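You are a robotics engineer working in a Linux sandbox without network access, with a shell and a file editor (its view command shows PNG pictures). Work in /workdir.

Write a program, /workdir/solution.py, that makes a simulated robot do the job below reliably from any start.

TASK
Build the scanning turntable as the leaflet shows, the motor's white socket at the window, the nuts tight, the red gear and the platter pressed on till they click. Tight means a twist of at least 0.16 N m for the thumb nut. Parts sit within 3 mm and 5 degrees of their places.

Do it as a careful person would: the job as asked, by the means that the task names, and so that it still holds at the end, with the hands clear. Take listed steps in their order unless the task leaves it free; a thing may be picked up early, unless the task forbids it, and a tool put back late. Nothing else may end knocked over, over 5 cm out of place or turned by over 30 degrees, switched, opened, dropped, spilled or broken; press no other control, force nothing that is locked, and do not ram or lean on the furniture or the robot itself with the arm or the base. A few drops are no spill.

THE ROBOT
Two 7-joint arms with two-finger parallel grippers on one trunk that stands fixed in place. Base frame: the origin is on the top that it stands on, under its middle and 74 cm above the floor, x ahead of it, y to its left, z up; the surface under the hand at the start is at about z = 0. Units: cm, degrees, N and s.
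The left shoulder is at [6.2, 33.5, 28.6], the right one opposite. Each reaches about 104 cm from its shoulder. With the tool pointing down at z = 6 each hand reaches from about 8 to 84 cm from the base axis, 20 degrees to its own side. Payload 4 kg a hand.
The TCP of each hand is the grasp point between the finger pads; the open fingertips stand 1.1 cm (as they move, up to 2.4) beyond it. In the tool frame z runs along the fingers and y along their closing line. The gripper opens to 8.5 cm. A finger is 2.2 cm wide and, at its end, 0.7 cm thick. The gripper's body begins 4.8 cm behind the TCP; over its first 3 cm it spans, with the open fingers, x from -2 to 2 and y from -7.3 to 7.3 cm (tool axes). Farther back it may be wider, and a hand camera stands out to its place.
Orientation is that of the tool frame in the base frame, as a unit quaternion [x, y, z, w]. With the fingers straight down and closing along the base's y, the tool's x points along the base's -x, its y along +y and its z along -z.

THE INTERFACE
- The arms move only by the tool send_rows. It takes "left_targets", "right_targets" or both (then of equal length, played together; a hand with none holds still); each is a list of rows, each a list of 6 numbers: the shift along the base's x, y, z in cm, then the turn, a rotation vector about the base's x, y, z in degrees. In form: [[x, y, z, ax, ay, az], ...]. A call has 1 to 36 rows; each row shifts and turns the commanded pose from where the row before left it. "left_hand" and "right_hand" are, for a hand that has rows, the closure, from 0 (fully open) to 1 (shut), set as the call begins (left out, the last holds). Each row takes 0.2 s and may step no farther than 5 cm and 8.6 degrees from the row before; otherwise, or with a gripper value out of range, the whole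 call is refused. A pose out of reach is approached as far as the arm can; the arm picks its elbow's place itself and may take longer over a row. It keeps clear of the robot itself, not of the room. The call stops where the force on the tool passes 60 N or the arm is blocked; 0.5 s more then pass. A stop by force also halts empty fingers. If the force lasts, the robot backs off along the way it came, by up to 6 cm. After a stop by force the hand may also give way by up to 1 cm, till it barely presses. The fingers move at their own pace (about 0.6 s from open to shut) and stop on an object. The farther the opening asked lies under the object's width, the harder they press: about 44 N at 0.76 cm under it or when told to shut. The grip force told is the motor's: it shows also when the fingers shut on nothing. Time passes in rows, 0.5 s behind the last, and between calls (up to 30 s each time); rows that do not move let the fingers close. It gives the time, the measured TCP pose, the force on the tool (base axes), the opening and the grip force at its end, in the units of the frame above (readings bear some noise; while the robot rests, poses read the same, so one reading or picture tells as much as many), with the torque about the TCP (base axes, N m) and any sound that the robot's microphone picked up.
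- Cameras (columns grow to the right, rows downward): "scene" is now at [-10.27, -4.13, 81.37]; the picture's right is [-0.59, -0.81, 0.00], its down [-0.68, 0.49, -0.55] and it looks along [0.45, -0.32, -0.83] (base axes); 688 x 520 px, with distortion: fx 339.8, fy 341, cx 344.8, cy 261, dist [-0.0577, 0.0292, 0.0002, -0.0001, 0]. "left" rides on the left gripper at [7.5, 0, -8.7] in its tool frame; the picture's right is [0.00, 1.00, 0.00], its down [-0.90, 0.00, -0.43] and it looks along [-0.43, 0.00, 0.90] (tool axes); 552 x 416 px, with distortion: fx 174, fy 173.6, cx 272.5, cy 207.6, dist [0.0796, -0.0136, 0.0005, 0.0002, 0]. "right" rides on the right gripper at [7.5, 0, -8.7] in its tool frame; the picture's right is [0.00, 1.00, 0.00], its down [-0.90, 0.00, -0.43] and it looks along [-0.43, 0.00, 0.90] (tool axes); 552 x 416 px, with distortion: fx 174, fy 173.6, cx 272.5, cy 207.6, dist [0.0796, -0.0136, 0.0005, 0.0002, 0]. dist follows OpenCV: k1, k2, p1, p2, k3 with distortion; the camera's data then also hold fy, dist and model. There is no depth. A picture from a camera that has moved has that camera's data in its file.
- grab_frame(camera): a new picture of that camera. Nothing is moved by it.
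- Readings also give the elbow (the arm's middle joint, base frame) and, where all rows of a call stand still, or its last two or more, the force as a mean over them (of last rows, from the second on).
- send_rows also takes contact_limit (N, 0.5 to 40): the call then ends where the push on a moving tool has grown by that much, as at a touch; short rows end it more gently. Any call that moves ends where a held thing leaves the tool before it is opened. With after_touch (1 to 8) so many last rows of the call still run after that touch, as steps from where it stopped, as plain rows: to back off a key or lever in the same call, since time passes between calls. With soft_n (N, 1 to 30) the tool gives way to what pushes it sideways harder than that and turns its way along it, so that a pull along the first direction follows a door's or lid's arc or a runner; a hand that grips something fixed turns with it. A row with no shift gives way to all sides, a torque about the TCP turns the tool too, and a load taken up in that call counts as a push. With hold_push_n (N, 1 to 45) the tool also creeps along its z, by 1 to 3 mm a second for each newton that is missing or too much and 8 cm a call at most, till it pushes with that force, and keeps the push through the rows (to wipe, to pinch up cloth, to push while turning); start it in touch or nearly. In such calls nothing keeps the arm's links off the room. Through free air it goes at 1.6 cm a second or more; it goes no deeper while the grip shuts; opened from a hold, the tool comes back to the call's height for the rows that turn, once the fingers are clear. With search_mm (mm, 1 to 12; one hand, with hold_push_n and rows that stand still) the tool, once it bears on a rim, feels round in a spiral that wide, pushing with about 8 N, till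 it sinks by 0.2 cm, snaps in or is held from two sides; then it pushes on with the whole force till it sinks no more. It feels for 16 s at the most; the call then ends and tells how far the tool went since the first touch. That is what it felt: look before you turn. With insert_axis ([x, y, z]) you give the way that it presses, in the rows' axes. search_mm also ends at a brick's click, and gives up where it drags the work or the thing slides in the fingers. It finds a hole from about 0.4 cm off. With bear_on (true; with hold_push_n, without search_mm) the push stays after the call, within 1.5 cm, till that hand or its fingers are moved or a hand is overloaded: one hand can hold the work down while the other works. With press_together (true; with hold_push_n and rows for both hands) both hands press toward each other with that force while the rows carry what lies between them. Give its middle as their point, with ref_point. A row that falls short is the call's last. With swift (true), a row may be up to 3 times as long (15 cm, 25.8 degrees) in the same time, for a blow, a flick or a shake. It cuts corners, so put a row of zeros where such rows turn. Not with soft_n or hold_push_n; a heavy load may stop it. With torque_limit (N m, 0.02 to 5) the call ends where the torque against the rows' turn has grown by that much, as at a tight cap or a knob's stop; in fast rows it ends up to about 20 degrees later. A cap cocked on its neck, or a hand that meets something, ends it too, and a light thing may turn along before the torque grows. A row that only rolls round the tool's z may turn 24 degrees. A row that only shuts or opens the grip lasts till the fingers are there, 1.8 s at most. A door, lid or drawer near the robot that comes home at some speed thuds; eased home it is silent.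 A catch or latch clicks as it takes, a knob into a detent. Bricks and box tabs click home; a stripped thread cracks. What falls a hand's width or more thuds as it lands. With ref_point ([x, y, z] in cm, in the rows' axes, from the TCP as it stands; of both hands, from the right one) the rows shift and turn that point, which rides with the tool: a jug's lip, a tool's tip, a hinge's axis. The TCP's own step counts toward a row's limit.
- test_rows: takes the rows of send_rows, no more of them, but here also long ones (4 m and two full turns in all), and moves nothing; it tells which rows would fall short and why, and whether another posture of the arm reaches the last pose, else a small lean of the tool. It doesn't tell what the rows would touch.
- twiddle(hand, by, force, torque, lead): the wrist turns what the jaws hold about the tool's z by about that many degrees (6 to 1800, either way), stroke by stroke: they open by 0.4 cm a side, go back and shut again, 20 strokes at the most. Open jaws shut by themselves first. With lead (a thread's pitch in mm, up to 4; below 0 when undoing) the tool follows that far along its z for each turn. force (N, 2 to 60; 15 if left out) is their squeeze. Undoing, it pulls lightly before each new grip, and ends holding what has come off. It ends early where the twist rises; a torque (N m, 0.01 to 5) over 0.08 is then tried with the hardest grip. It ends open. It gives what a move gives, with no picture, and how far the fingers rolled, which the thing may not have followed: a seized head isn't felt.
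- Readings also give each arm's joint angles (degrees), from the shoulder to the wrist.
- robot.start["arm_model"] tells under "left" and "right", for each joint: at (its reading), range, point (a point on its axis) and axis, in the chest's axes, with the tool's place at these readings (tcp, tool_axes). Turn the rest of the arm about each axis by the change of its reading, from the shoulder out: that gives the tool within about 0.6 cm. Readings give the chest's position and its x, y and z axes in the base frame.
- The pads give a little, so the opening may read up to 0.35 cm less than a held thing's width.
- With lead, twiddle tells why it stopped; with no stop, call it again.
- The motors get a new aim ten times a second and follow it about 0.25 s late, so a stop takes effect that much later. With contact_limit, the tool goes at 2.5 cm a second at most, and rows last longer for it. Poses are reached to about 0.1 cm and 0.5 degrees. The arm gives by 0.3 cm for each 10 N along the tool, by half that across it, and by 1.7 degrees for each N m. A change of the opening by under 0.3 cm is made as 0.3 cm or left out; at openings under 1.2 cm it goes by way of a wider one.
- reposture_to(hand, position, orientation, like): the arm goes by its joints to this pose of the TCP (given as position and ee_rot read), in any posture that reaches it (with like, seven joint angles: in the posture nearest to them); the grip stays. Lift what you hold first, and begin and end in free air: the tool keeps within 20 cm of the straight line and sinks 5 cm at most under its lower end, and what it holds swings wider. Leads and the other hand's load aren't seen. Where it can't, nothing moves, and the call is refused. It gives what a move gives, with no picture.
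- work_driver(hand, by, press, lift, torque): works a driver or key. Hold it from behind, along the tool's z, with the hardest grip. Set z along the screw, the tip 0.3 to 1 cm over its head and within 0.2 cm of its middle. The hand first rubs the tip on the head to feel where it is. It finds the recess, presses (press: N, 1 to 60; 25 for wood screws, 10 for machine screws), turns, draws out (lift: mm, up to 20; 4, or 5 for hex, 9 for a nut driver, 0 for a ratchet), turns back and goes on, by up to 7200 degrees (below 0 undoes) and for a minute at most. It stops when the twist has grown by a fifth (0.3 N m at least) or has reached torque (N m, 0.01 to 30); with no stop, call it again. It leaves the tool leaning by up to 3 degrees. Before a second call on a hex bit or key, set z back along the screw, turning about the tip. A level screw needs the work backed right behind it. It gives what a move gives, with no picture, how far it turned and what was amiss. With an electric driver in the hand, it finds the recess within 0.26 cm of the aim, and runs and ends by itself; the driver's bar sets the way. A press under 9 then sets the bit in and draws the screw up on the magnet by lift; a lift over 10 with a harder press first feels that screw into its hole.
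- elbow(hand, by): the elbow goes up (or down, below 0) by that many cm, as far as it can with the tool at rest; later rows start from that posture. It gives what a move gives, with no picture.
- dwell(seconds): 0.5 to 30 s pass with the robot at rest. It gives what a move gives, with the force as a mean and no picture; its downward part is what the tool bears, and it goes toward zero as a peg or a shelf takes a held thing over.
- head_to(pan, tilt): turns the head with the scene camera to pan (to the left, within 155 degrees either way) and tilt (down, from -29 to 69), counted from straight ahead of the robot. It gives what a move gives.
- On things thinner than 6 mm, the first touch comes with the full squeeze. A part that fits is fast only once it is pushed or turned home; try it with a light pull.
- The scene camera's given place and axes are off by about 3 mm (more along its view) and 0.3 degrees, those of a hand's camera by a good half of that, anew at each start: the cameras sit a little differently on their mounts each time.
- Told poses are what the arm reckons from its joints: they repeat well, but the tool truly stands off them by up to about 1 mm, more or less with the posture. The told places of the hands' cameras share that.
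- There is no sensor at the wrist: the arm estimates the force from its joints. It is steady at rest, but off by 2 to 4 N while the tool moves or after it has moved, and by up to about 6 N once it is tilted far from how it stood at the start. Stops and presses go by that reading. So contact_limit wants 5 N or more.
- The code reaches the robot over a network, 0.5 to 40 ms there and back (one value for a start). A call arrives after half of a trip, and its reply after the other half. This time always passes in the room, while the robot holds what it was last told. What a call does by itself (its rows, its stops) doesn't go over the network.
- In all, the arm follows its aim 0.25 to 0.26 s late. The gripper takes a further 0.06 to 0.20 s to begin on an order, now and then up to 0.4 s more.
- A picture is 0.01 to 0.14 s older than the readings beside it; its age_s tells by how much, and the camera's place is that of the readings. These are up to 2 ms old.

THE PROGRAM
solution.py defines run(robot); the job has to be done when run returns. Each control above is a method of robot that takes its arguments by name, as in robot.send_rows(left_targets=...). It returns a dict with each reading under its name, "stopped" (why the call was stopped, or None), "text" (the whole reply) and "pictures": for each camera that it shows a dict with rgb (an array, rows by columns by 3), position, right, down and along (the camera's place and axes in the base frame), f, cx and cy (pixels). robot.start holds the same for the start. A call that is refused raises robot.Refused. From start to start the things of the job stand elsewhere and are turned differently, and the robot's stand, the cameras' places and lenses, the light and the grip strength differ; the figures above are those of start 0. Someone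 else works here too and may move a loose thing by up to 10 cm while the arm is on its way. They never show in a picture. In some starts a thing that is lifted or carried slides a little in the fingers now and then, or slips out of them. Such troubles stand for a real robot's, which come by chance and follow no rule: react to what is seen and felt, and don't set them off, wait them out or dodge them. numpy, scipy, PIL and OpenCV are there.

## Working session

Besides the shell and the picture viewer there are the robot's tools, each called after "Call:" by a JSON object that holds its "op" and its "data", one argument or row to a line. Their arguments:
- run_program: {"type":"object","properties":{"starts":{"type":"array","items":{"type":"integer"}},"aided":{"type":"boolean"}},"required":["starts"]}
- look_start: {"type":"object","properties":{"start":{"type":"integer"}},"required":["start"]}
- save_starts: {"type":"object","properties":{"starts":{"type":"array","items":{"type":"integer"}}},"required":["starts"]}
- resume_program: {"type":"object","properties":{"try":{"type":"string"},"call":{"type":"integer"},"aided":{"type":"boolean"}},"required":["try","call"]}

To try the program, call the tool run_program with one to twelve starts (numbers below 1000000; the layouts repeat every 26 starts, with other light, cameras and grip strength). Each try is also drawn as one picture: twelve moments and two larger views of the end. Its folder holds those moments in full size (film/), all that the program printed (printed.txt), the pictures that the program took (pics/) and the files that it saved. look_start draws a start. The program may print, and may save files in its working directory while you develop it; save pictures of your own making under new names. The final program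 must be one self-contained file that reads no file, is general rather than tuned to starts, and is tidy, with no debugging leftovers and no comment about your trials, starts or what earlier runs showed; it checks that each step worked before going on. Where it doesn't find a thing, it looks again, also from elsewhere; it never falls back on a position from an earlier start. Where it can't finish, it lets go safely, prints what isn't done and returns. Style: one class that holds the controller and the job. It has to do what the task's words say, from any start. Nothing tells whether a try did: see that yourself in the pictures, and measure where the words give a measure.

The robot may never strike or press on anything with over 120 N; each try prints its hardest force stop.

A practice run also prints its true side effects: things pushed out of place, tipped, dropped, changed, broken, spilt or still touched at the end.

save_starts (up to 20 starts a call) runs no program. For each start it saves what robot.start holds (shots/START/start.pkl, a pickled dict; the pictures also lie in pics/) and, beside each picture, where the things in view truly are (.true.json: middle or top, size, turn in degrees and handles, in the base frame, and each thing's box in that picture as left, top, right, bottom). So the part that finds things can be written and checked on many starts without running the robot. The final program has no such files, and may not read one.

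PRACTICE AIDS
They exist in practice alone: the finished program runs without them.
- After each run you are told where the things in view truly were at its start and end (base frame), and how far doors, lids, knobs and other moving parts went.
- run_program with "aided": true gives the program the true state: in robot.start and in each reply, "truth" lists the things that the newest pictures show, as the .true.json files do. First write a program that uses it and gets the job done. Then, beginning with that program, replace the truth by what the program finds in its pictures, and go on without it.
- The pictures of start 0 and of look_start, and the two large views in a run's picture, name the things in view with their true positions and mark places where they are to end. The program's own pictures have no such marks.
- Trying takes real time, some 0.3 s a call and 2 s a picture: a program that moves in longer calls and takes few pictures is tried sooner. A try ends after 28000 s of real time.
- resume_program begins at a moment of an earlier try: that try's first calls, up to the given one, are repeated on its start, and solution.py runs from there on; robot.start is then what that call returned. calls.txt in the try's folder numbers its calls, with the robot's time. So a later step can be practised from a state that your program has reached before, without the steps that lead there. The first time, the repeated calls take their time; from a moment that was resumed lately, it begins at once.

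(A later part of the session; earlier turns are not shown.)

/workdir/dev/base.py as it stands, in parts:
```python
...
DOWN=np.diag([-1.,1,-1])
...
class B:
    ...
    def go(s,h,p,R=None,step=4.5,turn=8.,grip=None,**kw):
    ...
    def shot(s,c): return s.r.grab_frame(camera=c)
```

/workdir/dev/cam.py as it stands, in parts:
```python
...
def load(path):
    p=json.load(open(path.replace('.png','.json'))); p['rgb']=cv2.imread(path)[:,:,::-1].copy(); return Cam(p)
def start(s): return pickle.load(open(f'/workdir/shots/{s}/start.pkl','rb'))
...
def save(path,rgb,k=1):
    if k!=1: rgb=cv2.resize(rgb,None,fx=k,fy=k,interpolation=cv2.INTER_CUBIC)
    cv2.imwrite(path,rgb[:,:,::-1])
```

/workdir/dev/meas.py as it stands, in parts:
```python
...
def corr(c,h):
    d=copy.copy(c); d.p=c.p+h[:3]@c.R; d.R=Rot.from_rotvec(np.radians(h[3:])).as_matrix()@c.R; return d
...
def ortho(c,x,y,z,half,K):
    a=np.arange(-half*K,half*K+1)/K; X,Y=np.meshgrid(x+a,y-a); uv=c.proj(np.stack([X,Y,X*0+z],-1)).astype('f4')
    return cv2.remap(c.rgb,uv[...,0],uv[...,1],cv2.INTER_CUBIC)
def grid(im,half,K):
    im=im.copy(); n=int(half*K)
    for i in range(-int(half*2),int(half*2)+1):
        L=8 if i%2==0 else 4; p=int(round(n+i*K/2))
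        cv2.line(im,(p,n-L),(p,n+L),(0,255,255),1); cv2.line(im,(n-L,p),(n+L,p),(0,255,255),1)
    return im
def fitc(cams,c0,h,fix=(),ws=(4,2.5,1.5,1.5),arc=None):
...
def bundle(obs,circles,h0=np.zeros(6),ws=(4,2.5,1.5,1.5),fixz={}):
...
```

View /workdir/v/a.png

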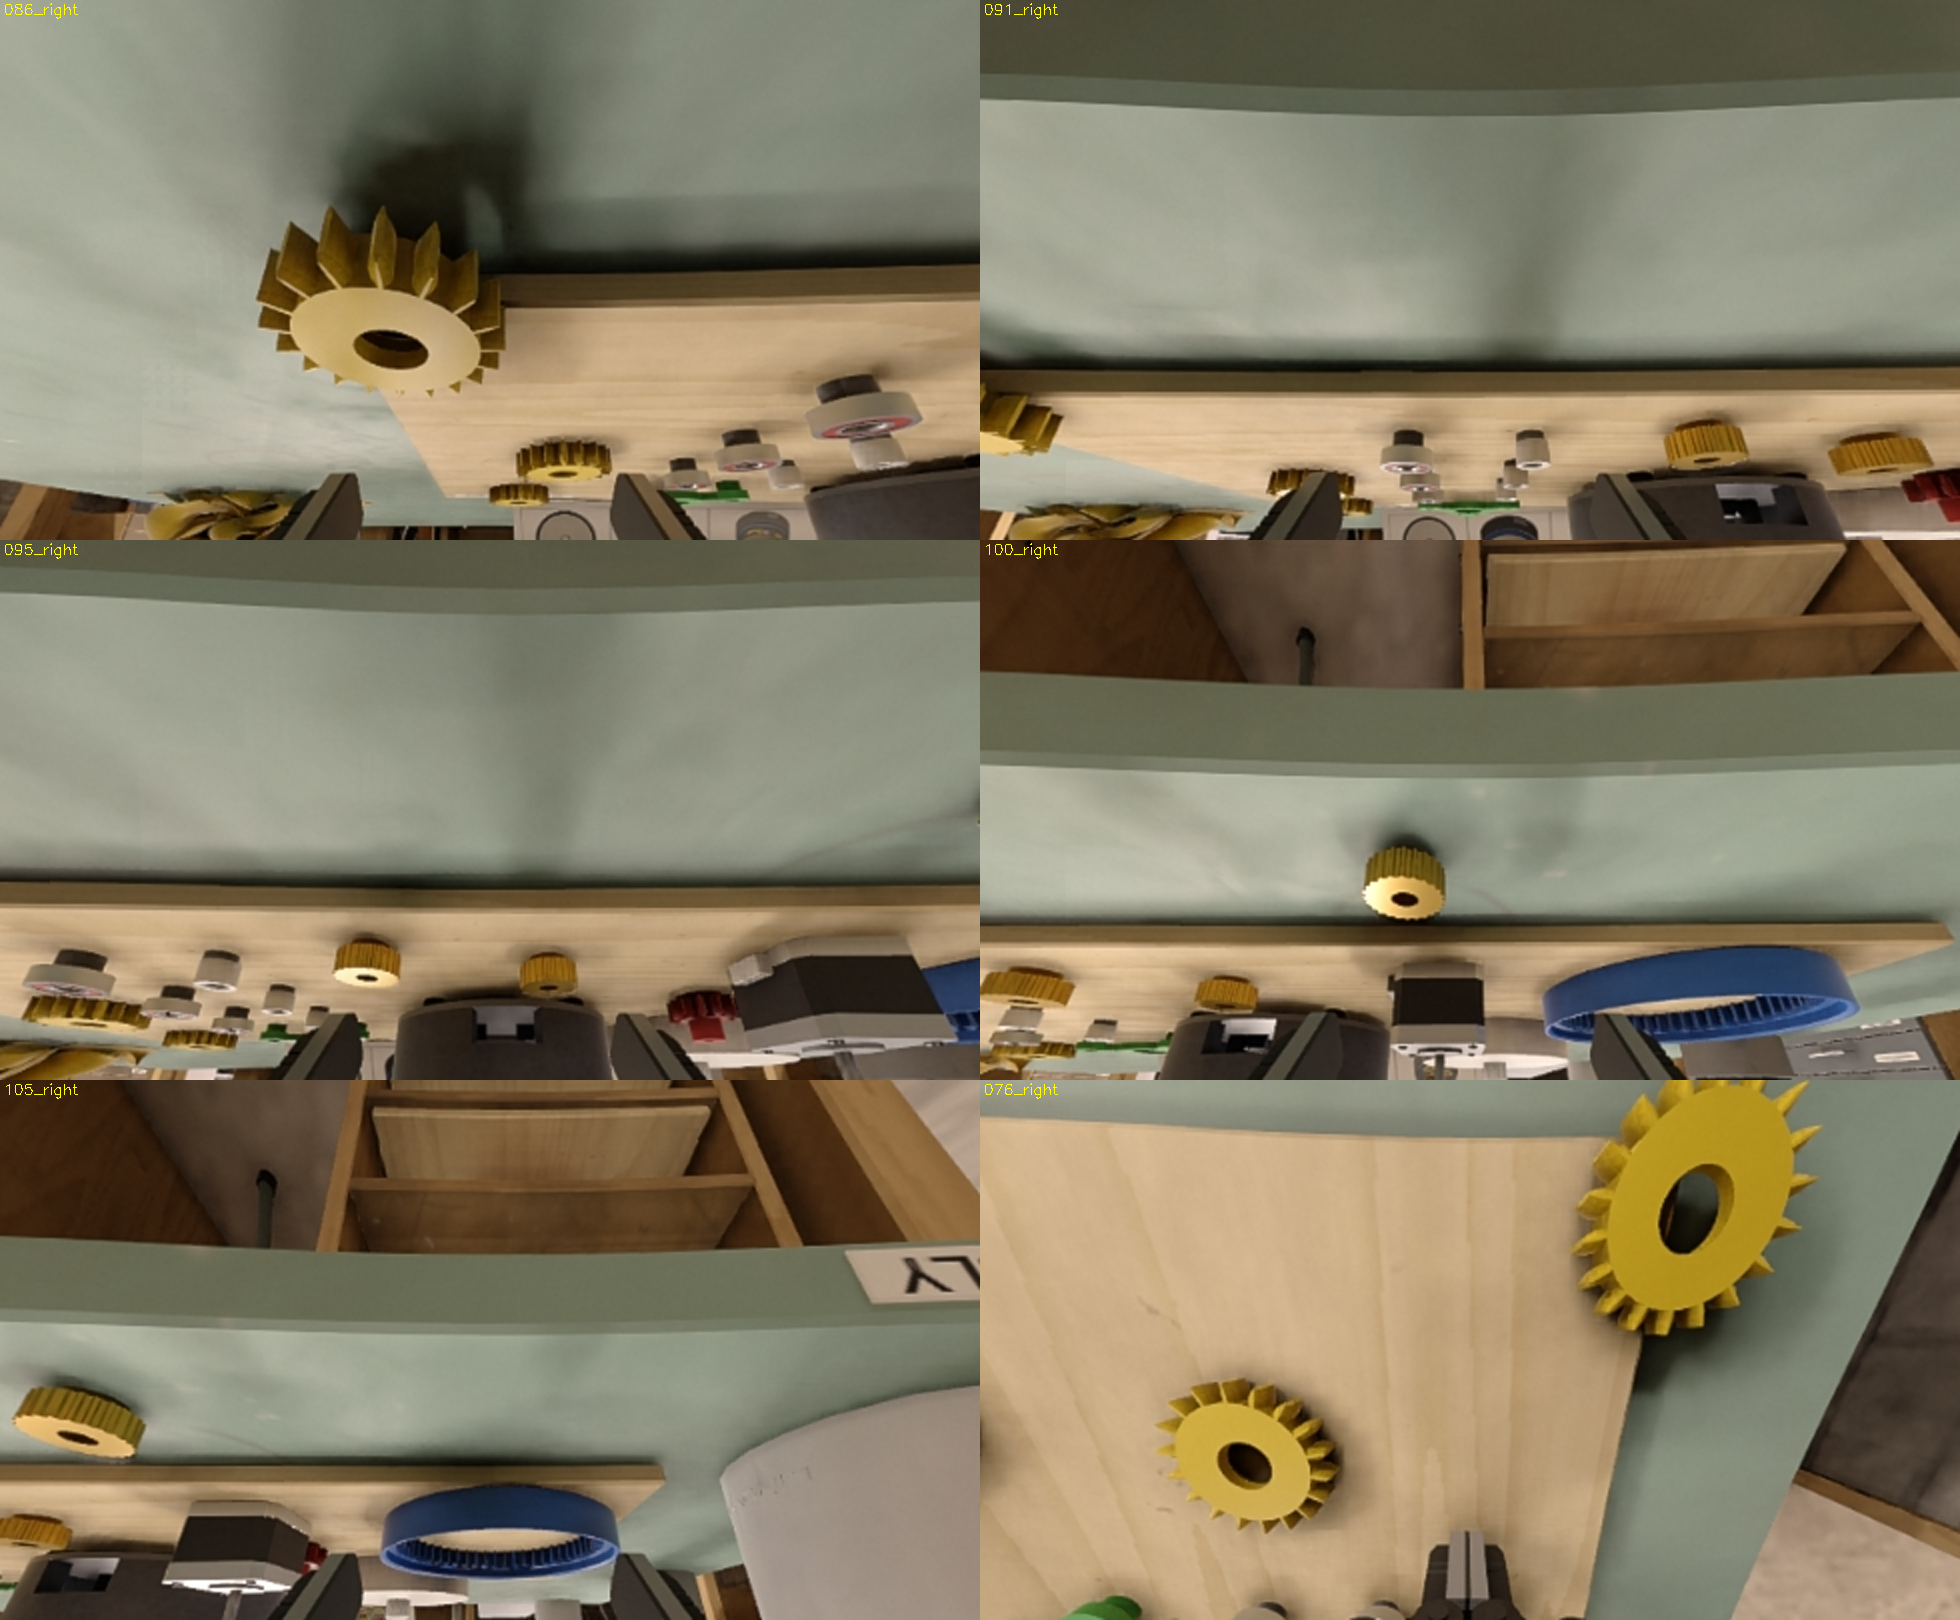

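```bash
cd /workdir/dev; cat > /tmp/t.py <<'E'
import sys; sys.path.insert(0,'/workdir/dev')
from meas import *
L5=lambda n: load(f'/workdir/runs/005_start0/pics/{n:03d}_right.png')
L6=lambda n: load(f'/workdir/runs/006_start0/pics/{n:03d}_right.png')
B=[L6(n) for n in (5,7,10,12,14,17,19)]+[L5(n) for n in (12,16,26,7)]
h0=np.zeros(6)
r0=fitc(B,[46.8,-16.65,7.4,7.5],h0); print(r0)
r1=fitc(B,[46.8,-16.65,6.8,6.4],h0); print(r1)
obs=[(c,0) for c in B]+[(c,1) for c in B]+[(L5(n),2) for n in (67,72)]+[(L6(n),2) for n in (46,76)]+[(L5(n),3) for n in (58,62)]+[(L5(n),4) for n in (30,35,39,44)]
h,C,m=bundle(obs,[r0[0],r1[0],[71.8,-20.55,2.5,.7],[64.6,-19.1,2.8,.9],[35,-22.15,4.2,.8]],ws=(3,2,1.5,1.5,1.5))
print(h.round(3),C.round(3),m)
np.save('/workdir/dev/h0.npy',h)
for c in B: print(fitc([c],C[0],h,fix=(2,),ws=(2,1.5)),fitc([c],C[1],h,fix=(2,),ws=(2,1.5)))
E
python3 /tmp/t.py
```

```text
(array([ 46.836, -16.628,   7.376,   7.511]), np.float64(0.27), 1155)
(array([ 46.84 , -16.63 ,   6.871,   6.403]), np.float64(0.25), 1286)
[-0.119 -0.608  1.244  0.093 -0.284  0.024] [[ 46.832 -16.621   6.069   7.479]
 [ 46.835 -16.62    5.559   6.379]
 [ 71.809 -20.47    1.393   0.776]
 [ 64.591 -19.051   1.619   0.909]
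 [ 35.017 -22.086   2.814   0.806]] 0.14429091657215132
(array([ 46.86 , -16.591,   6.069,   7.468]), np.float64(0.08), 98) (array([ 46.865, -16.598,   5.559,   6.366]), np.float64(0.06), 118)
(array([ 46.835, -16.633,   6.069,   7.47 ]), np.float64(0.1), 109) (array([ 46.839, -16.625,   5.559,   6.374]), np.float64(0.07), 118)
(array([ 46.799, -16.633,   6.069,   7.46 ]), np.float64(0.11), 111) (array([ 46.811, -16.625,   5.559,   6.372]), np.float64(0.06), 119)
(array([ 46.859, -16.625,   6.069,   7.476]), np.float64(0.12), 109) (array([ 46.863, -16.616,   5.559,   6.379]), np.float64(0.06), 118)
(array([ 46.811, -16.622,   6.069,   7.484]), np.float64(0.05), 97) (array([ 46.816, -16.625,   5.559,   6.381]), np.float64(0.07), 118)
(array([ 46.843, -16.631,   6.069,   7.487]), np.float64(0.08), 115) (array([ 46.843, -16.632,   5.559,   6.383]), np.float64(0.06), 118)
(array([ 46.836, -16.622,   6.069,   7.478]), np.float64(0.08), 112) (array([ 46.835, -16.627,   5.559,   6.38 ]), np.float64(0.06), 118)
(array([ 46.846, -16.634,   6.069,   7.508]), np.float64(0.07), 103) (array([ 46.85 , -16.638,   5.559,   6.4  ]), np.float64(0.07), 118)
(array([ 46.822, -16.607,   6.069,   7.485]), np.float64(0.1), 105) (array([ 46.828, -16.613,   5.559,   6.383]), np.float64(0.06), 120)
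(array([ 46.828, -16.621,   6.069,   7.478]), np.float64(0.06), 116) (array([ 46.829, -16.622,   5.559,   6.378]), np.float64(0.06), 120)
(array([ 46.828, -16.626,   6.069,   7.464]), np.float64(0.13), 117) (array([ 46.824, -16.61 ,   5.559,   6.371]), np.float64(0.06), 118)
```

```bash
cd /workdir/dev; cat > /tmp/t.py <<'E'
import sys; sys.path.insert(0,'/workdir/dev')
from meas import *
L5=lambda n: load(f'/workdir/runs/005_start0/pics/{n:03d}_right.png')
L6=lambda n: load(f'/workdir/runs/006_start0/pics/{n:03d}_right.png')
B=[L6(n) for n in (5,7,10,12,14,17,19)]+[L5(n) for n in (12,16,26)]
h=np.array([-0.119,-0.608,1.244,0.093,-0.284,0.024]); h[:3]-=1.06*np.array([0,-.43,.903]); np.save('h0.npy',h); print(h)
def F(n,*a,**k): print(n,*fitc(*a[:2],h,*a[2:],**k))
F('rim',B,[46.83,-16.62,7.13,7.5]);F('ledge in',B,[46.83,-16.62,6.6,6.4]);F('ledge out',B,[46.83,-16.62,6.6,7.15],ws=(1.5,1.2,1));F('rim in',B,[46.83,-16.62,7.13,7.25],ws=(1.,1,1))
F('floor',B,[46.83,-16.62,1.9,6.4],ws=(6,4,3,2))
for k in range(3):
    a=np.radians(90+120*k); x,y=46.83+3.75*np.cos(a),-16.62+3.75*np.sin(a)
    F('tip',B,[x,y,10,.3],ws=(2,1.5,1.2)); F('shoulder',B,[x,y,5.3,.7],ws=(2,1.5,1.2))
P=[L5(67),L5(72),L6(46),L6(76),L6(66)]
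F('pl hole',P,[71.81,-20.47,2.45,.77]); F('pl root',P,[71.81,-20.47,2.45,1.95],ws=(2,1.5))
Q=[L5(58),L5(62)]
F('bear out',Q,[64.59,-19.05,2.7,1.1],ws=(2,1.5));F('bear red',Q,[64.59,-19.05,2.7,.91],ws=(1.5,1.5));F('bear red in',Q,[64.59,-19.05,2.7,.57],ws=(1.5,1.5));F('bear hole',Q,[64.59,-19.05,2.7,.42],ws=(1,1))
Q=[L5(58),L5(16),L5(26),L6(14),L6(17),L6(19)]
F('sp out',Q,[59.3,-23.82,2.6,.7],ws=(1.5,1.2));F('sp in',Q,[59.3,-23.82,2.6,.44],ws=(1.5,1.2))
S=[L5(n) for n in (30,35,39,44)]
F('sun hub',S,[35.02,-22.09,3.9,.8]);F('sun hole',S,[35.02,-22.09,3.9,.28],ws=(1.5,1.2))
F('nut hole',S,[35.0,-36.6,1.4,.4]);F('nut out',S,[35.0,-36.6,1.4,1.15])
S=[L5(n) for n in (30,35,44)]
F('motor boss',S,[34.35,-28.62,5.2,1.1]);F('shaft',S,[34.35,-28.62,7.4,.2],ws=(1.5,1.2))
R=[L5(44),L6(105),L6(100),L5(48),L5(30)]
F('ring out',R,[21.1,-25.4,3.3,7.1],ws=(3,2,1.5));F('ring in',R[:2],[21.1,-25.4,3.3,6.75],ws=(1.5,1.5))
R=[L5(n) for n in (48,35,30,44,39,16)]
F('platter',R,[29.5,-11.3,3.8,6.8],ws=(15,10,6,3,2))
F('knob',[L5(48),L5(35),L5(16)],[29.5,-11.3,5.5,1],ws=(8,5,3,2))
G=[L5(62),L5(16),L6(7),L6(10),L6(19)]
F('bridge hole',G,[61.8,-10.5,2.1,1.1],ws=(4,3,2,1.5));F('bridge hub',G,[61.8,-10.5,2.1,1.9],ws=(4,3,2,1.5))
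for k in range(3):
    a=np.radians(90+120*k); x,y=61.8+3.75*np.cos(a),-10.5+3.75*np.sin(a)
    F('lobe hole',G,[x,y,2.5,.43],ws=(3,2,1.5,1.2)); F('lobe',G,[x,y,2.5,1],ws=(3,2,1.5,1.2))
O=lambda c,x,y,z,hf,K: grid(ortho(corr(c,h),x,y,z,hf,K),hf,K)
ims=[O(L5(67),71.81,-20.47,2.4,3,80),O(L5(35),35.02,-22.09,2.4,3,80),O(L5(30),34.35,-28.62,5.1,3,80),O(L5(62),61.8,-10.5,2.5,6,40),O(L5(44),21.1,-25.4,3.3,8,30),O(L5(53),45.2,-28.2,2.6,2,120)]
save('/workdir/v/a.png',np.vstack([np.hstack(ims[:3]),np.hstack(ims[3:])]))
E
python3 /tmp/t.py
```

```text
[-0.119   -0.1522   0.28682  0.093   -0.284    0.024  ]
rim [ 46.832 -16.619   7.121   7.484] 0.18 1053
ledge in [ 46.835 -16.62    6.61    6.383] 0.15 1187
ledge out [ 46.84  -16.651   6.576   7.19 ] 0.25 850
rim in [ 46.834 -16.62    7.123   7.304] 0.17 822
floor [ 46.838 -16.611   2.392   6.4  ] 0.2 812
tip [ 46.817 -12.847  10.01    0.298] 0.27 1046
shoulder [ 46.835 -12.867   5.741   0.703] 0.15 1009
tip [ 43.567 -18.498   9.807   0.379] 0.25 985
shoulder [ 43.576 -18.483   5.686   0.704] 0.17 956
tip [ 50.132 -18.481   9.944   0.318] 0.29 847
shoulder [ 50.078 -18.493   5.721   0.702] 0.18 1004
pl hole [ 71.807 -20.466   2.444   0.777] 0.13 591
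pl root [ 71.802 -20.464   2.43    1.94 ] 0.16 581
bear out [ 64.585 -19.057   2.677   1.105] 0.08 237
bear red [ 64.59  -19.05    2.685   0.908] 0.07 240
bear red in [ 64.588 -19.051   2.683   0.608] 0.06 216
bear hole [ 64.616 -19.04    2.625   0.419] 0.12 216
sp out [ 59.326 -23.847   2.646   0.711] 0.17 468
sp in [ 59.338 -23.826   2.588   0.417] 0.2 569
sun hub [ 35.017 -22.084   3.874   0.806] 0.2 458
sun hole [ 35.018 -22.083   3.874   0.243] 0.17 473
nut hole [ 35.015 -36.615   1.404   0.418] 0.14 480
nut out [ 35.017 -36.599   1.41    1.223] 0.21 457
motor boss [ 34.303 -28.591   5.21    1.09 ] 0.23 300
shaft [ 34.301 -28.622   7.401   0.175] 0.26 287
ring out [ 21.062 -25.453   3.222   7.081] 0.28 426
ring in [ 21.099 -25.353   3.075   6.805] 0.2 201
platter [ 30.207 -11.456   4.035   6.743] 0.25 595
knob [ 30.17  -11.466   5.758   0.943] 0.1 258
bridge hole [ 61.778 -10.388   1.976   1.265] 0.53 203
bridge hub [ 61.828 -10.782   2.352   1.739] 0.46 226
lobe hole [61.812 -6.968  2.495  0.318] 0.22 345
lobe [61.769 -6.922  2.663  1.133] 0.4 228
lobe hole [ 58.613 -12.581   2.466   0.322] 0.19 381
lobe [ 58.666 -12.489   2.274   1.111] 0.34 235
lobe hole [ 65.16  -12.385   2.411   0.524] 0.33 252
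lobe [ 65.03  -12.544   2.392   1.066] 0.39 169
```

View /workdir/v/a.png

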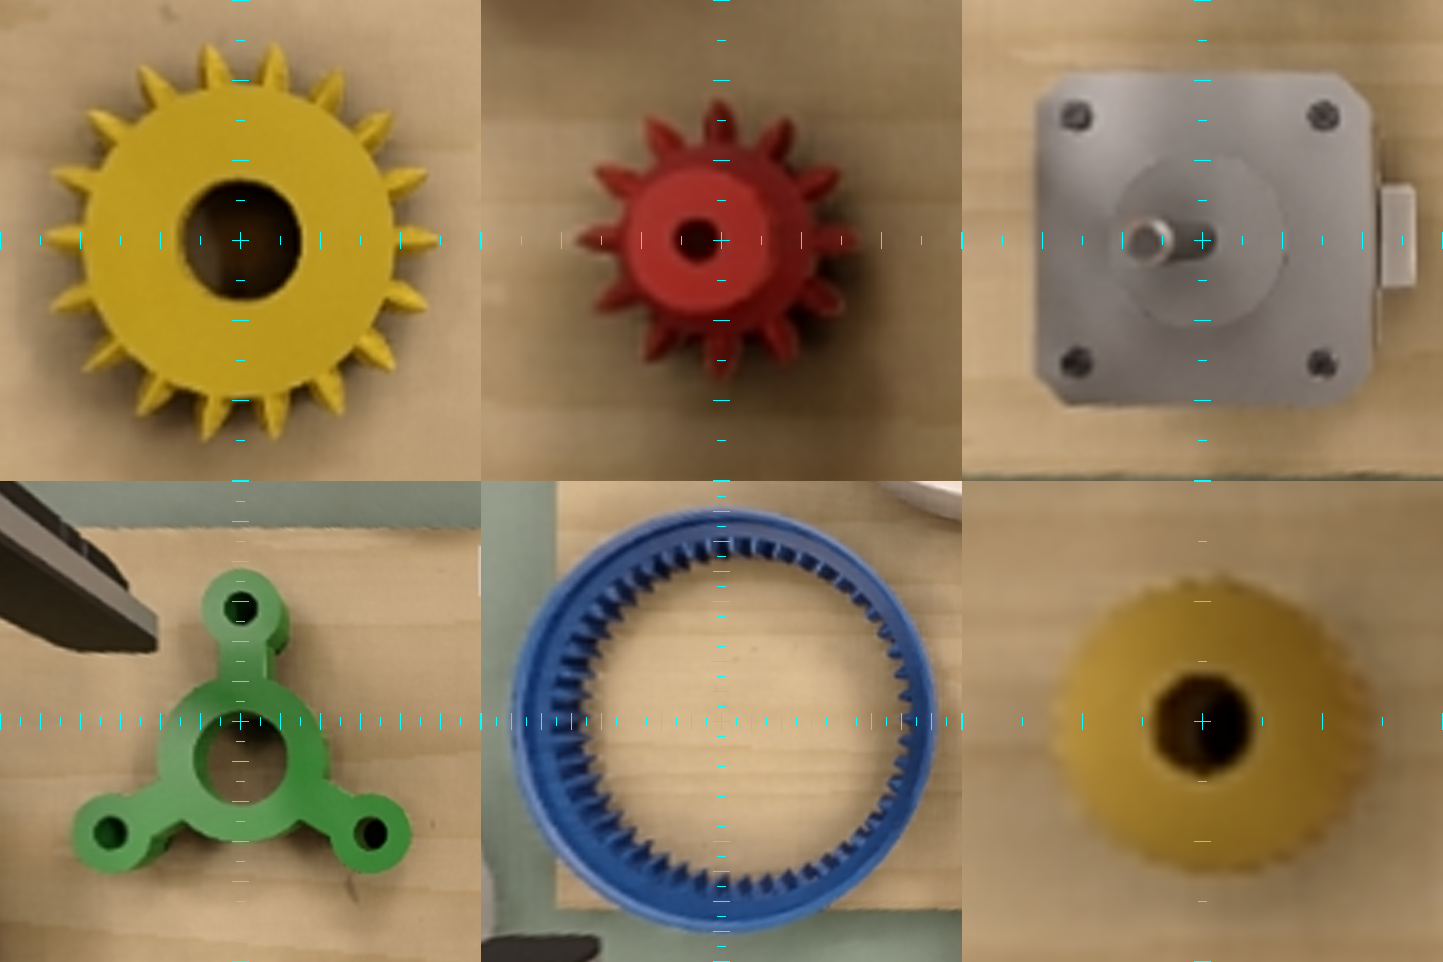

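```bash
cd /workdir/dev
cat > p1_geom.py <<'E'
"""Builds the scanning turntable of the leaflet with a two-armed robot."""
from types import SimpleNamespace

import cv2
import numpy as np
from scipy.ndimage import map_coordinates
from scipy.optimize import least_squares
from scipy.spatial.transform import Rotation

# Lengths are in cm, angles in degrees, forces in N. A pose is a 4 x 4 matrix.

HANDS = ("left", "right")
UP = np.array([0.0, 0.0, 1.0])


# ---------------------------------------------------------------- geometry

def pose(position=(0, 0, 0), rotation=np.eye(3)):
    out = np.eye(4)
    out[:3, :3], out[:3, 3] = rotation, position
    return out


def shift(x=0.0, y=0.0, z=0.0):
    return pose((x, y, z))


def turn(x=0.0, y=0.0, z=0.0):
    """The pose that turns by this rotation vector."""
    return pose(rotation=Rotation.from_rotvec([x, y, z], degrees=True).as_matrix())


def inverse(frame):
    return pose(-frame[:3, :3].T @ frame[:3, 3], frame[:3, :3].T)


def transform(frame, points):
    return np.asarray(points, float) @ frame[:3, :3].T + frame[:3, 3]


def unit(vectors):
    return vectors / np.maximum(np.linalg.norm(vectors, axis=-1, keepdims=True), 1e-9)


def polar(radius, angle, z=0.0):
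    angle = np.radians(angle)
    return np.stack(np.broadcast_arrays(radius * np.cos(angle), radius * np.sin(angle), z), -1)


def bearing(vector):
    return np.degrees(np.arctan2(vector[1], vector[0]))


def wrap(angle, period=360.0):
    return (angle + period / 2) % period - period / 2


def tilt_of(frame):
    return np.degrees(np.arccos(np.clip(frame[2, 2], -1, 1)))


def apart(a, b):
    """The level distance between two poses."""
    return np.linalg.norm(a[:2, 3] - b[:2, 3])


def difference(start, end):
    """The shift and the rotation vector, in base axes, that lead from one pose to another."""
    rotation = Rotation.from_matrix(end[:3, :3] @ start[:3, :3].T)
    return np.r_[end[:3, 3] - start[:3, 3], rotation.as_rotvec(degrees=True)]


def nudged(frame, step):
    """The pose moved by a shift and a rotation vector about its own origin, in base axes."""
    return pose(frame[:3, 3] + step[:3], turn(*step[3:])[:3, :3] @ frame[:3, :3])


def pointing_down(position, heading, lean=0.0):
    """A tool pose with the camera towards the heading; a positive lean lowers the camera."""
    return shift(*position) @ turn(z=heading) @ turn(x=180) @ turn(y=-lean)


# ---------------------------------------------------------------- pictures

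def project(view, points):
    """The pixels at which a view shows these points; far outside if behind the lens."""
    local = transform(inverse(view.pose), points)
    depth = np.maximum(local[..., 2], 1e-3)
    x, y = np.clip(local[..., 0] / depth, -2.2, 2.2), np.clip(local[..., 1] / depth, -1.6, 1.6)
    k1, k2, p1, p2, k3 = view.dist
    r2 = np.minimum(x * x + y * y, 4.5)
    gain = 1 + r2 * (k1 + r2 * (k2 + r2 * k3))
    lens = np.stack([x * gain + 2 * p1 * x * y + p2 * (r2 + 2 * x * x),
                     y * gain + 2 * p2 * x * y + p1 * (r2 + 2 * y * y)], -1)
    return np.where(local[..., 2:] > 0.5, lens * view.focus + view.centre, -99.0)


def sample(image, pixels):
    """The image's values at these pixels, zero outside it."""
    flat = np.float32(pixels).reshape(-1, 2)
    padded = np.resize(flat, (-(-len(flat) // 1024), 1024, 2))
    values = cv2.remap(image, padded, None, cv2.INTER_LINEAR)
    return values.reshape(-1, *image.shape[2:])[:len(flat)].reshape(pixels.shape[:-1] + image.shape[2:])


def grid(frame, half_x, half_y, step):
    """Points on the frame's x-y plane, rows along its y."""
    xs = np.arange(-round(half_x / step), round(half_x / step) + 1) * step
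    ys = np.arange(-round(half_y / step), round(half_y / step) + 1) * step
    return transform(frame, np.stack(np.broadcast_arrays(xs[None], ys[:, None], 0.0), -1))


def ramp(value, low, high):
    """Rises from 0 at low to 1 at high."""
    return np.clip((value - low) / (high - low), 0, 1)
E
cat > /tmp/t.py <<'E'
import sys,pickle,json,time; sys.path.insert(0,'/workdir/dev')
from p1_geom import *
def mkview(p):
    R=Rotation.from_matrix(np.array([p['right'],p['down'],p['along']]).T).as_matrix()
    return SimpleNamespace(pose=pose(p['position'],R),focus=np.array([p['f'],p['fy']]),centre=np.array([p['cx'],p['cy']]),dist=p['dist'],rgb=np.float32(p['rgb']))
BOARD=(33,14.5,1.2)
def find_board(view):
    pts=grid(shift(45,0,BOARD[2]),60,65,.5)
    rgb=sample(view.rgb,project(view,pts))+8
    red,green,blue=np.log(rgb).transpose(2,0,1)
    warm=np.clip(red-green,-.12,.18).astype('f4')
    local=grid(np.eye(4),40,40,.5); best=[]
    for yaw in range(0,180,2):
        x,y,_=np.abs(transform(turn(z=-yaw),local)).transpose(2,0,1)
        out=np.maximum(x-BOARD[0],y-BOARD[1])
        k=(abs(out+1)<1)/(abs(out+1)<1).sum()-(abs(out-1)<1)/(abs(out-1)<1).sum()
        sc=cv2.filter2D(warm,-1,np.float32(k)); i=np.unravel_index(sc.argmax(),sc.shape)
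        best.append((sc[i],yaw,*pts[i][:2]))
    best.sort(reverse=True); return best
ims=[]
for s in range(26):
    st=pickle.load(open(f'/workdir/shots/{s}/start.pkl','rb')); v=mkview(st['pictures']['scene'])
    t=time.time(); b=find_board(v); 
    T=json.load(open(f'/workdir/shots/{s}/pics/000_scene.true.json'))['things']
    B=shift(*b[0][2:],0)@turn(z=b[0][1]); sp=[t for t in T if t['name']=='nylon spacer']
    print(s,np.round(b[0],3),np.round([x for x in b if abs(wrap(x[1]-b[0][1],180))>12][0][:2],3),round(time.time()-t,2),transform(inverse(B),np.mean([t['centre'] for t in sp],0)).round(1),sp[0]['yaw'])
    if b[0][1]>170: B=B@turn(z=180)
    ims.append(sample(v.rgb,project(v,grid(B@shift(0,5,1.2),48,34,.25)))[::-1])
ims+= [ims[0]*0]*4
cv2.imwrite('/workdir/v/a.png',np.vstack([np.hstack(ims[i:i+5]) for i in range(0,30,5)])[:,:,::-1])
E
python3 /tmp/t.py
```

```text
0 [  0.131   0.     47.    -19.   ] [4.9e-02 9.0e+01] 0.49 [12.2 -4.9  2.1] 0.0
1 [  0.136   0.     45.5   -18.   ] [5.3e-02 9.0e+01] 0.44 [12.2 -5.6  2.1] 1.0
2 [ 0.143 90.    43.     3.   ] [0.077 0.   ] 0.44 [12.5 -5.2  2.1] 91.0
3 [ 1.32e-01  1.78e+02  4.55e+01 -1.95e+01] [5.7e-02 9.0e+01] 0.44 [-12.3   5.3   2.1] -2.0
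4 [  0.123   0.     45.    -19.   ] [5.9e-02 9.0e+01] 0.44 [12.5 -5.3  2.1] 0.0
5 [ 0.145 90.    43.     0.   ] [0.095 0.   ] 0.43 [13.  -5.3  2.1] 90.0
6 [  0.129   0.     45.    -19.   ] [5.5e-02 8.8e+01] 0.41 [12.5 -5.3  2.1] 0.0
7 [  0.127   0.     44.5   -18.5  ] [5.9e-02 9.0e+01] 0.41 [12.9 -5.4  2.1] -1.0
8 [  0.126   0.     44.5   -19.   ] [5.4e-02 9.0e+01] 0.42 [13.  -5.3  2.1] 0.0
9 [  0.135   0.     45.5   -19.   ] [6.0e-02 9.2e+01] 0.4 [12.  -5.3  2.1] 0.0
10 [  0.131   0.     44.5   -19.5  ] [5.e-02 9.e+01] 0.41 [13.  -4.8  2.1] 0.0
11 [ 0.161 90.    45.    -2.5  ] [0.113 0.   ] 0.4 [13.1 -5.   2.1] 90.0
12 [ 1.02e-01  1.38e+02  3.85e+01 -5.00e+00] [ 0.091 46.   ] 0.41 [12.5 -5.3  2.1] 137.0
13 [  0.145   0.     44.5   -19.   ] [6.5e-02 8.8e+01] 0.4 [13.  -5.3  2.1] 0.0
14 [  0.121   0.     45.    -19.   ] [7.0e-02 9.2e+01] 0.41 [12.5 -5.3  2.1] 0.0
15 [  0.143   0.     45.5   -20.   ] [5.6e-02 9.0e+01] 0.41 [12.2 -5.3  2.1] -1.0
16 [  0.137   0.     45.5   -19.   ] [6.2e-02 9.0e+01] 0.4 [12.1 -5.1  2.1] 0.0
17 [  0.123   0.     44.5   -18.5  ] [5.8e-02 9.2e+01] 0.42 [13.  -5.8  2.1] 0.0
18 [ 0.141 90.    44.5   -0.5  ] [0.103 0.   ] 0.46 [13.  -4.8  2.1] 90.0
19 [  0.11   0.    44.5  -19.  ] [6.3e-02 9.0e+01] 0.47 [13.  -5.3  2.1] 0.0
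20 [ 1.26e-01  1.34e+02  3.75e+01 -4.50e+00] [ 0.08 46.  ] 0.45 [12.3 -5.7  2.1] 135.0
21 [  0.152   0.     45.5   -18.5  ] [6.2e-02 9.0e+01] 0.42 [12.  -5.8  2.1] 0.0
22 [ 0.133 90.    43.5    0.   ] [0.067 0.   ] 0.44 [12.5 -5.8  2.1] 90.0
23 [  0.127   0.     45.5   -18.5  ] [4.9e-02 9.2e+01] 0.46 [12.  -5.8  2.1] 0.0
24 [  0.135   0.     45.    -19.   ] [6.e-02 9.e+01] 0.42 [12.5 -5.3  2.1] 0.0
25 [  0.138   0.     44.5   -19.   ] [5.7e-02 9.0e+01] 0.45 [13.  -5.3  2.1] 0.0[ WARN:0@12.160] global loadsave.cpp:1063 imwrite_ Unsupported depth image for selected encoder is fallbacked to CV_8U.
```

View /workdir/v/a.png

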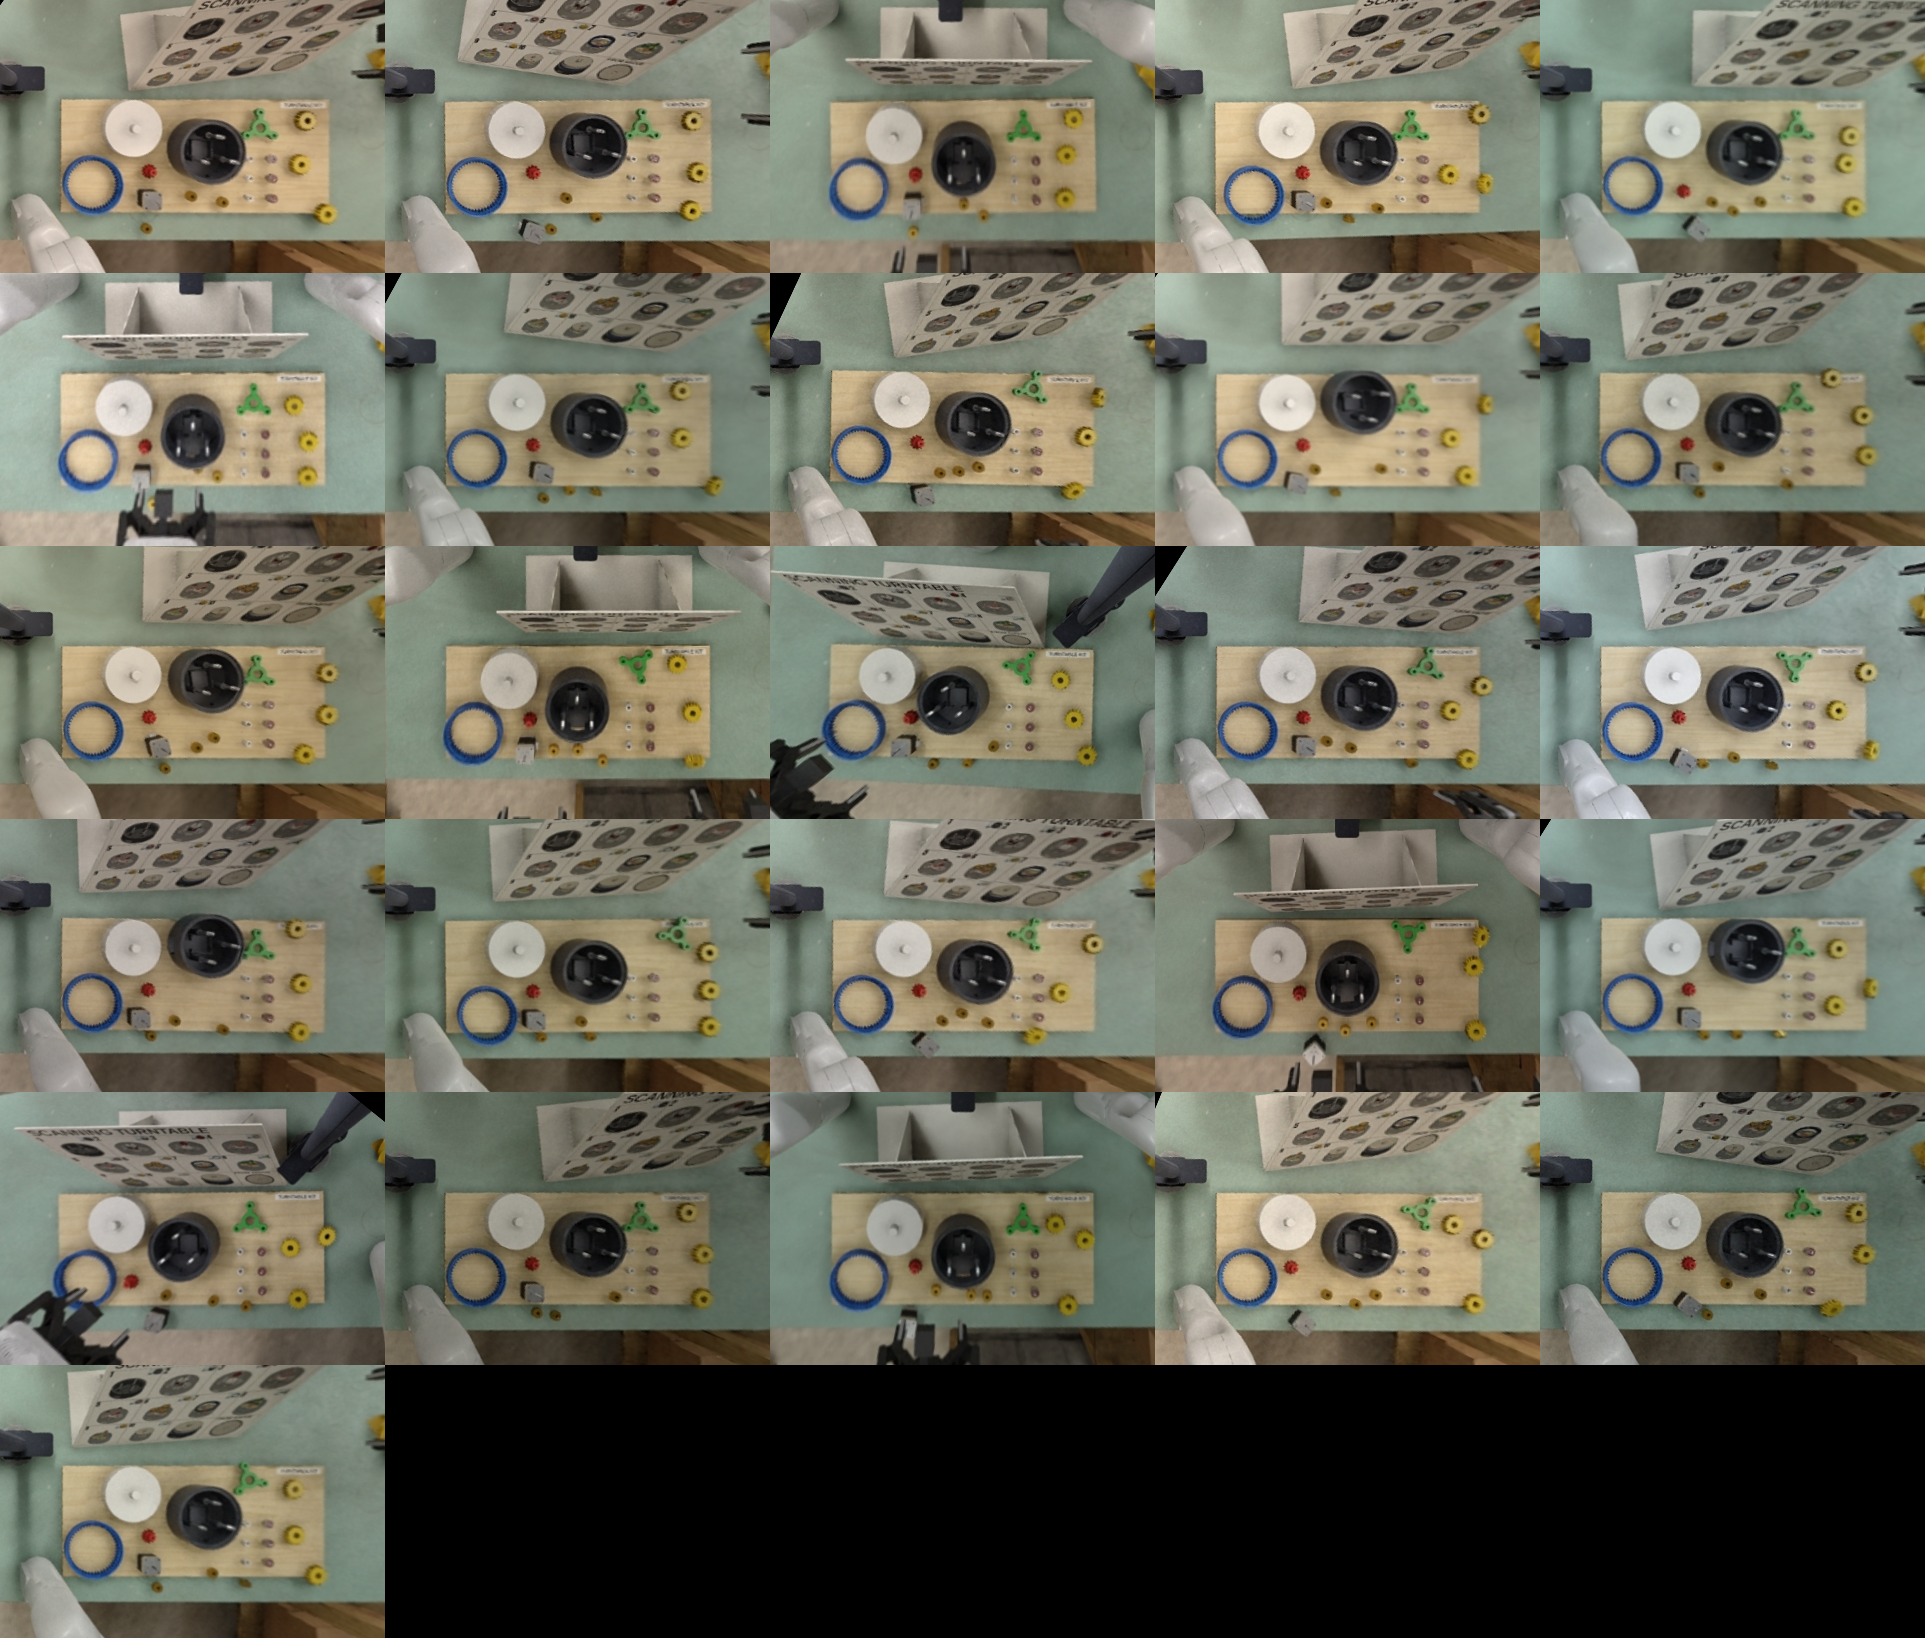

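```bash
cd /workdir; cat > dev/exp.py <<'E'
import sys; sys.path.insert(0,'/workdir/dev')
from base import *; from kin import *
from p1_geom import pointing_down
def ext(g): return 2.4-(5.7-np.sqrt(5.7**2-((g-1.27)/2)**2))+.12
Z=[[0]*6]
class X(B):
    h='right'
    def RR(s,hd,lean=0): return pointing_down([0,0,0],hd,lean)[:3,:3]
    def mv(s,p,R=None,**k):
        if R is None: R=s.R
        s.R=R
        rows=s.rows('right',p,R,k.pop('step',4.5),8.)
        for i in range(0,len(rows),36): s.last=s.r.send_rows(right_targets=rows[i:i+36],**k)
        return s.last
    def p(s): return s.pose('right')[0]
    def say(s,t=''):
        L=s.last; extra=[l for l in L['text'].split('\n') if not l.startswith(('time','left_','right_','chest','head','right joints'))]
        print(t,L['time'],L['right_position'],'F',L['right_contact_force'],'M',L['right_moment'],'gap',L['right_finger_gap'],L['right_finger_force'],(L['stopped'] or '')[:60],extra, {k:v for k,v in L.items() if not k.startswith(('left','right','chest','head','time','text','pictures','stopped','truth'))})
    def settle(s,p,R=None):
        for i in range(4):
            s.mv(p,R); e=s.p()-p
            if np.linalg.norm(e[:2])<.04: break
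        print('  settle',i,e.round(2))
    def grip(s,gap):
        s.last=s.r.send_rows(right_targets=Z,right_hand=float(np.clip(1-gap/8.52,0,1)))
    def over(s,xy,hd,z=16,lean=0):
        c=s.p(); 
        if c[2]<z-.3: s.mv([c[0],c[1],z],s.pose('right')[1])
        R0=s.pose('right')[1]; h0=np.degrees(np.arctan2(R0[1,0],R0[0,0]))
        if abs(hd-h0)>170: s.mv([(c[0]+xy[0])/2,(c[1]+xy[1])/2,z],s.RR((h0+hd)/2))
        s.mv([*xy,z],s.RR(hd,lean))
    def pick(s,xy,hd,tipz,w,pre=None,lean=0,lift=16):
        s.over(xy,hd,lean=lean); s.grip(pre or w+1.5); z=tipz+ext(w)
        s.mv([*xy,z+3]); s.shot('right'); s.settle(np.array([*xy,z])); s.say('at'); s.grip(0); s.say('gripped'); s.shot('right')
        s.mv([*xy,lift]); s.say('lifted'); s.shot('right'); return z
    def down(s,xy,z,lim=8,step=.25):
        s.mv([*xy,z],step=step,contact_limit=lim); s.say('down')
    def view(s,xy,hd,z=14,back=6):
        R=s.RR(hd); s.over(np.array(xy)-R[:2,0]*back,hd); s.mv([*s.p()[:2],z]); s.shot('right')
    def truth(s,*names):
        t=s.r.grab_frame(camera='scene').get('truth',[])
        for x in t:
            if any(n in x['name'] for n in names): print('   T',x['name'],x['centre'],x['yaw'],x['tilt'],x['foot_top_z'])
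C=np.array([46.83,-16.62])
POST=[C+3.75*np.array([np.cos(np.radians(a)),np.sin(np.radians(a))]) for a in (90,210,330)]
E
cat > solution.py <<'E'
import sys; sys.path.insert(0,'/workdir/dev')
from exp import *
def run(robot):
    b=X(robot)
    b.go('left',[50,30,42],DOWN)
    b.go('right',[40,-36,42])
    b.last=robot.reposture_to(hand='right',position=[38,-33,36],orientation=[1,0,0,0],like=[0,10,0,90,0,80,0]); b.say('ready'); print(b.last['right_joint angles']); b.R=b.RR(0)
    r=robot.test_rows(right_targets=[[20,0,-20,0,0,0],[30,10,-10,0,0,0],[-60,0,0,0,0,0],[0,0,0,0,0,170],[0,0,0,0,0,20]]); print(r)
    print(robot.test_rows(right_targets=[[2,0,0,0,0,0]]))
    # motor
    z=b.pick([34.3-.6,-28.61],0,3.8,4.2,lift=18)
    b.view(C,-90,z=17)
    xy=C+[0,.6]
    b.over(xy,-90,z=18); b.mv([*xy,z+4]); b.settle(np.array([*xy,z+3.2])); b.shot('right')
    b.down(xy,z+.5); b.shot('right'); b.grip(4.9); b.say('open'); b.mv([*xy,16]); b.truth('motor','base')
    b.view(C,-90)
    # sun
    z=b.pick([35.02,-22.09],0,2.55,1.6)
    b.view(C,0,z=15)
    b.over(C,0); b.settle(np.array([*C,z+7.8])); b.shot('right')
    b.down(C,z+4.5,lim=10); b.shot('right')
    for f in (20,35,45):
        b.last=robot.send_rows(right_targets=Z*10,hold_push_n=f); b.say('push')
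    b.grip(2.6); b.mv([*C,16]); b.truth('motor','base','sun'); b.view(C,0)
    # spacers
    for k,(y,hd) in enumerate(((-23.82,90),(-19.02,30),(-28.62,-30))):
        z=b.pick([59.32,y],0,1.8,1.4)
        xy=POST[k]; b.view(C,hd,z=15); b.over(xy,hd); b.settle(np.array([*xy,z+8.8])); b.shot('right')
        b.down(xy,z+3.5); b.shot('right'); b.grip(2.2); b.mv([*xy,16]); b.truth('base','spacer')
    for k,(y,hd) in enumerate(((-23.85,90),(-19.05,30),(-28.65,-30))):
        z=b.pick([64.59,y],0,2.05,2.2)
        xy=POST[k]; b.view(C,hd,z=15); b.over(xy,hd); b.settle(np.array([*xy,z+8.4])); b.shot('right')
        b.down(xy,z+4); b.shot('right'); b.grip(3); b.mv([*xy,16]); b.truth('base','bearing')
    b.view(C,0)
E
```

```text
(no output)
```

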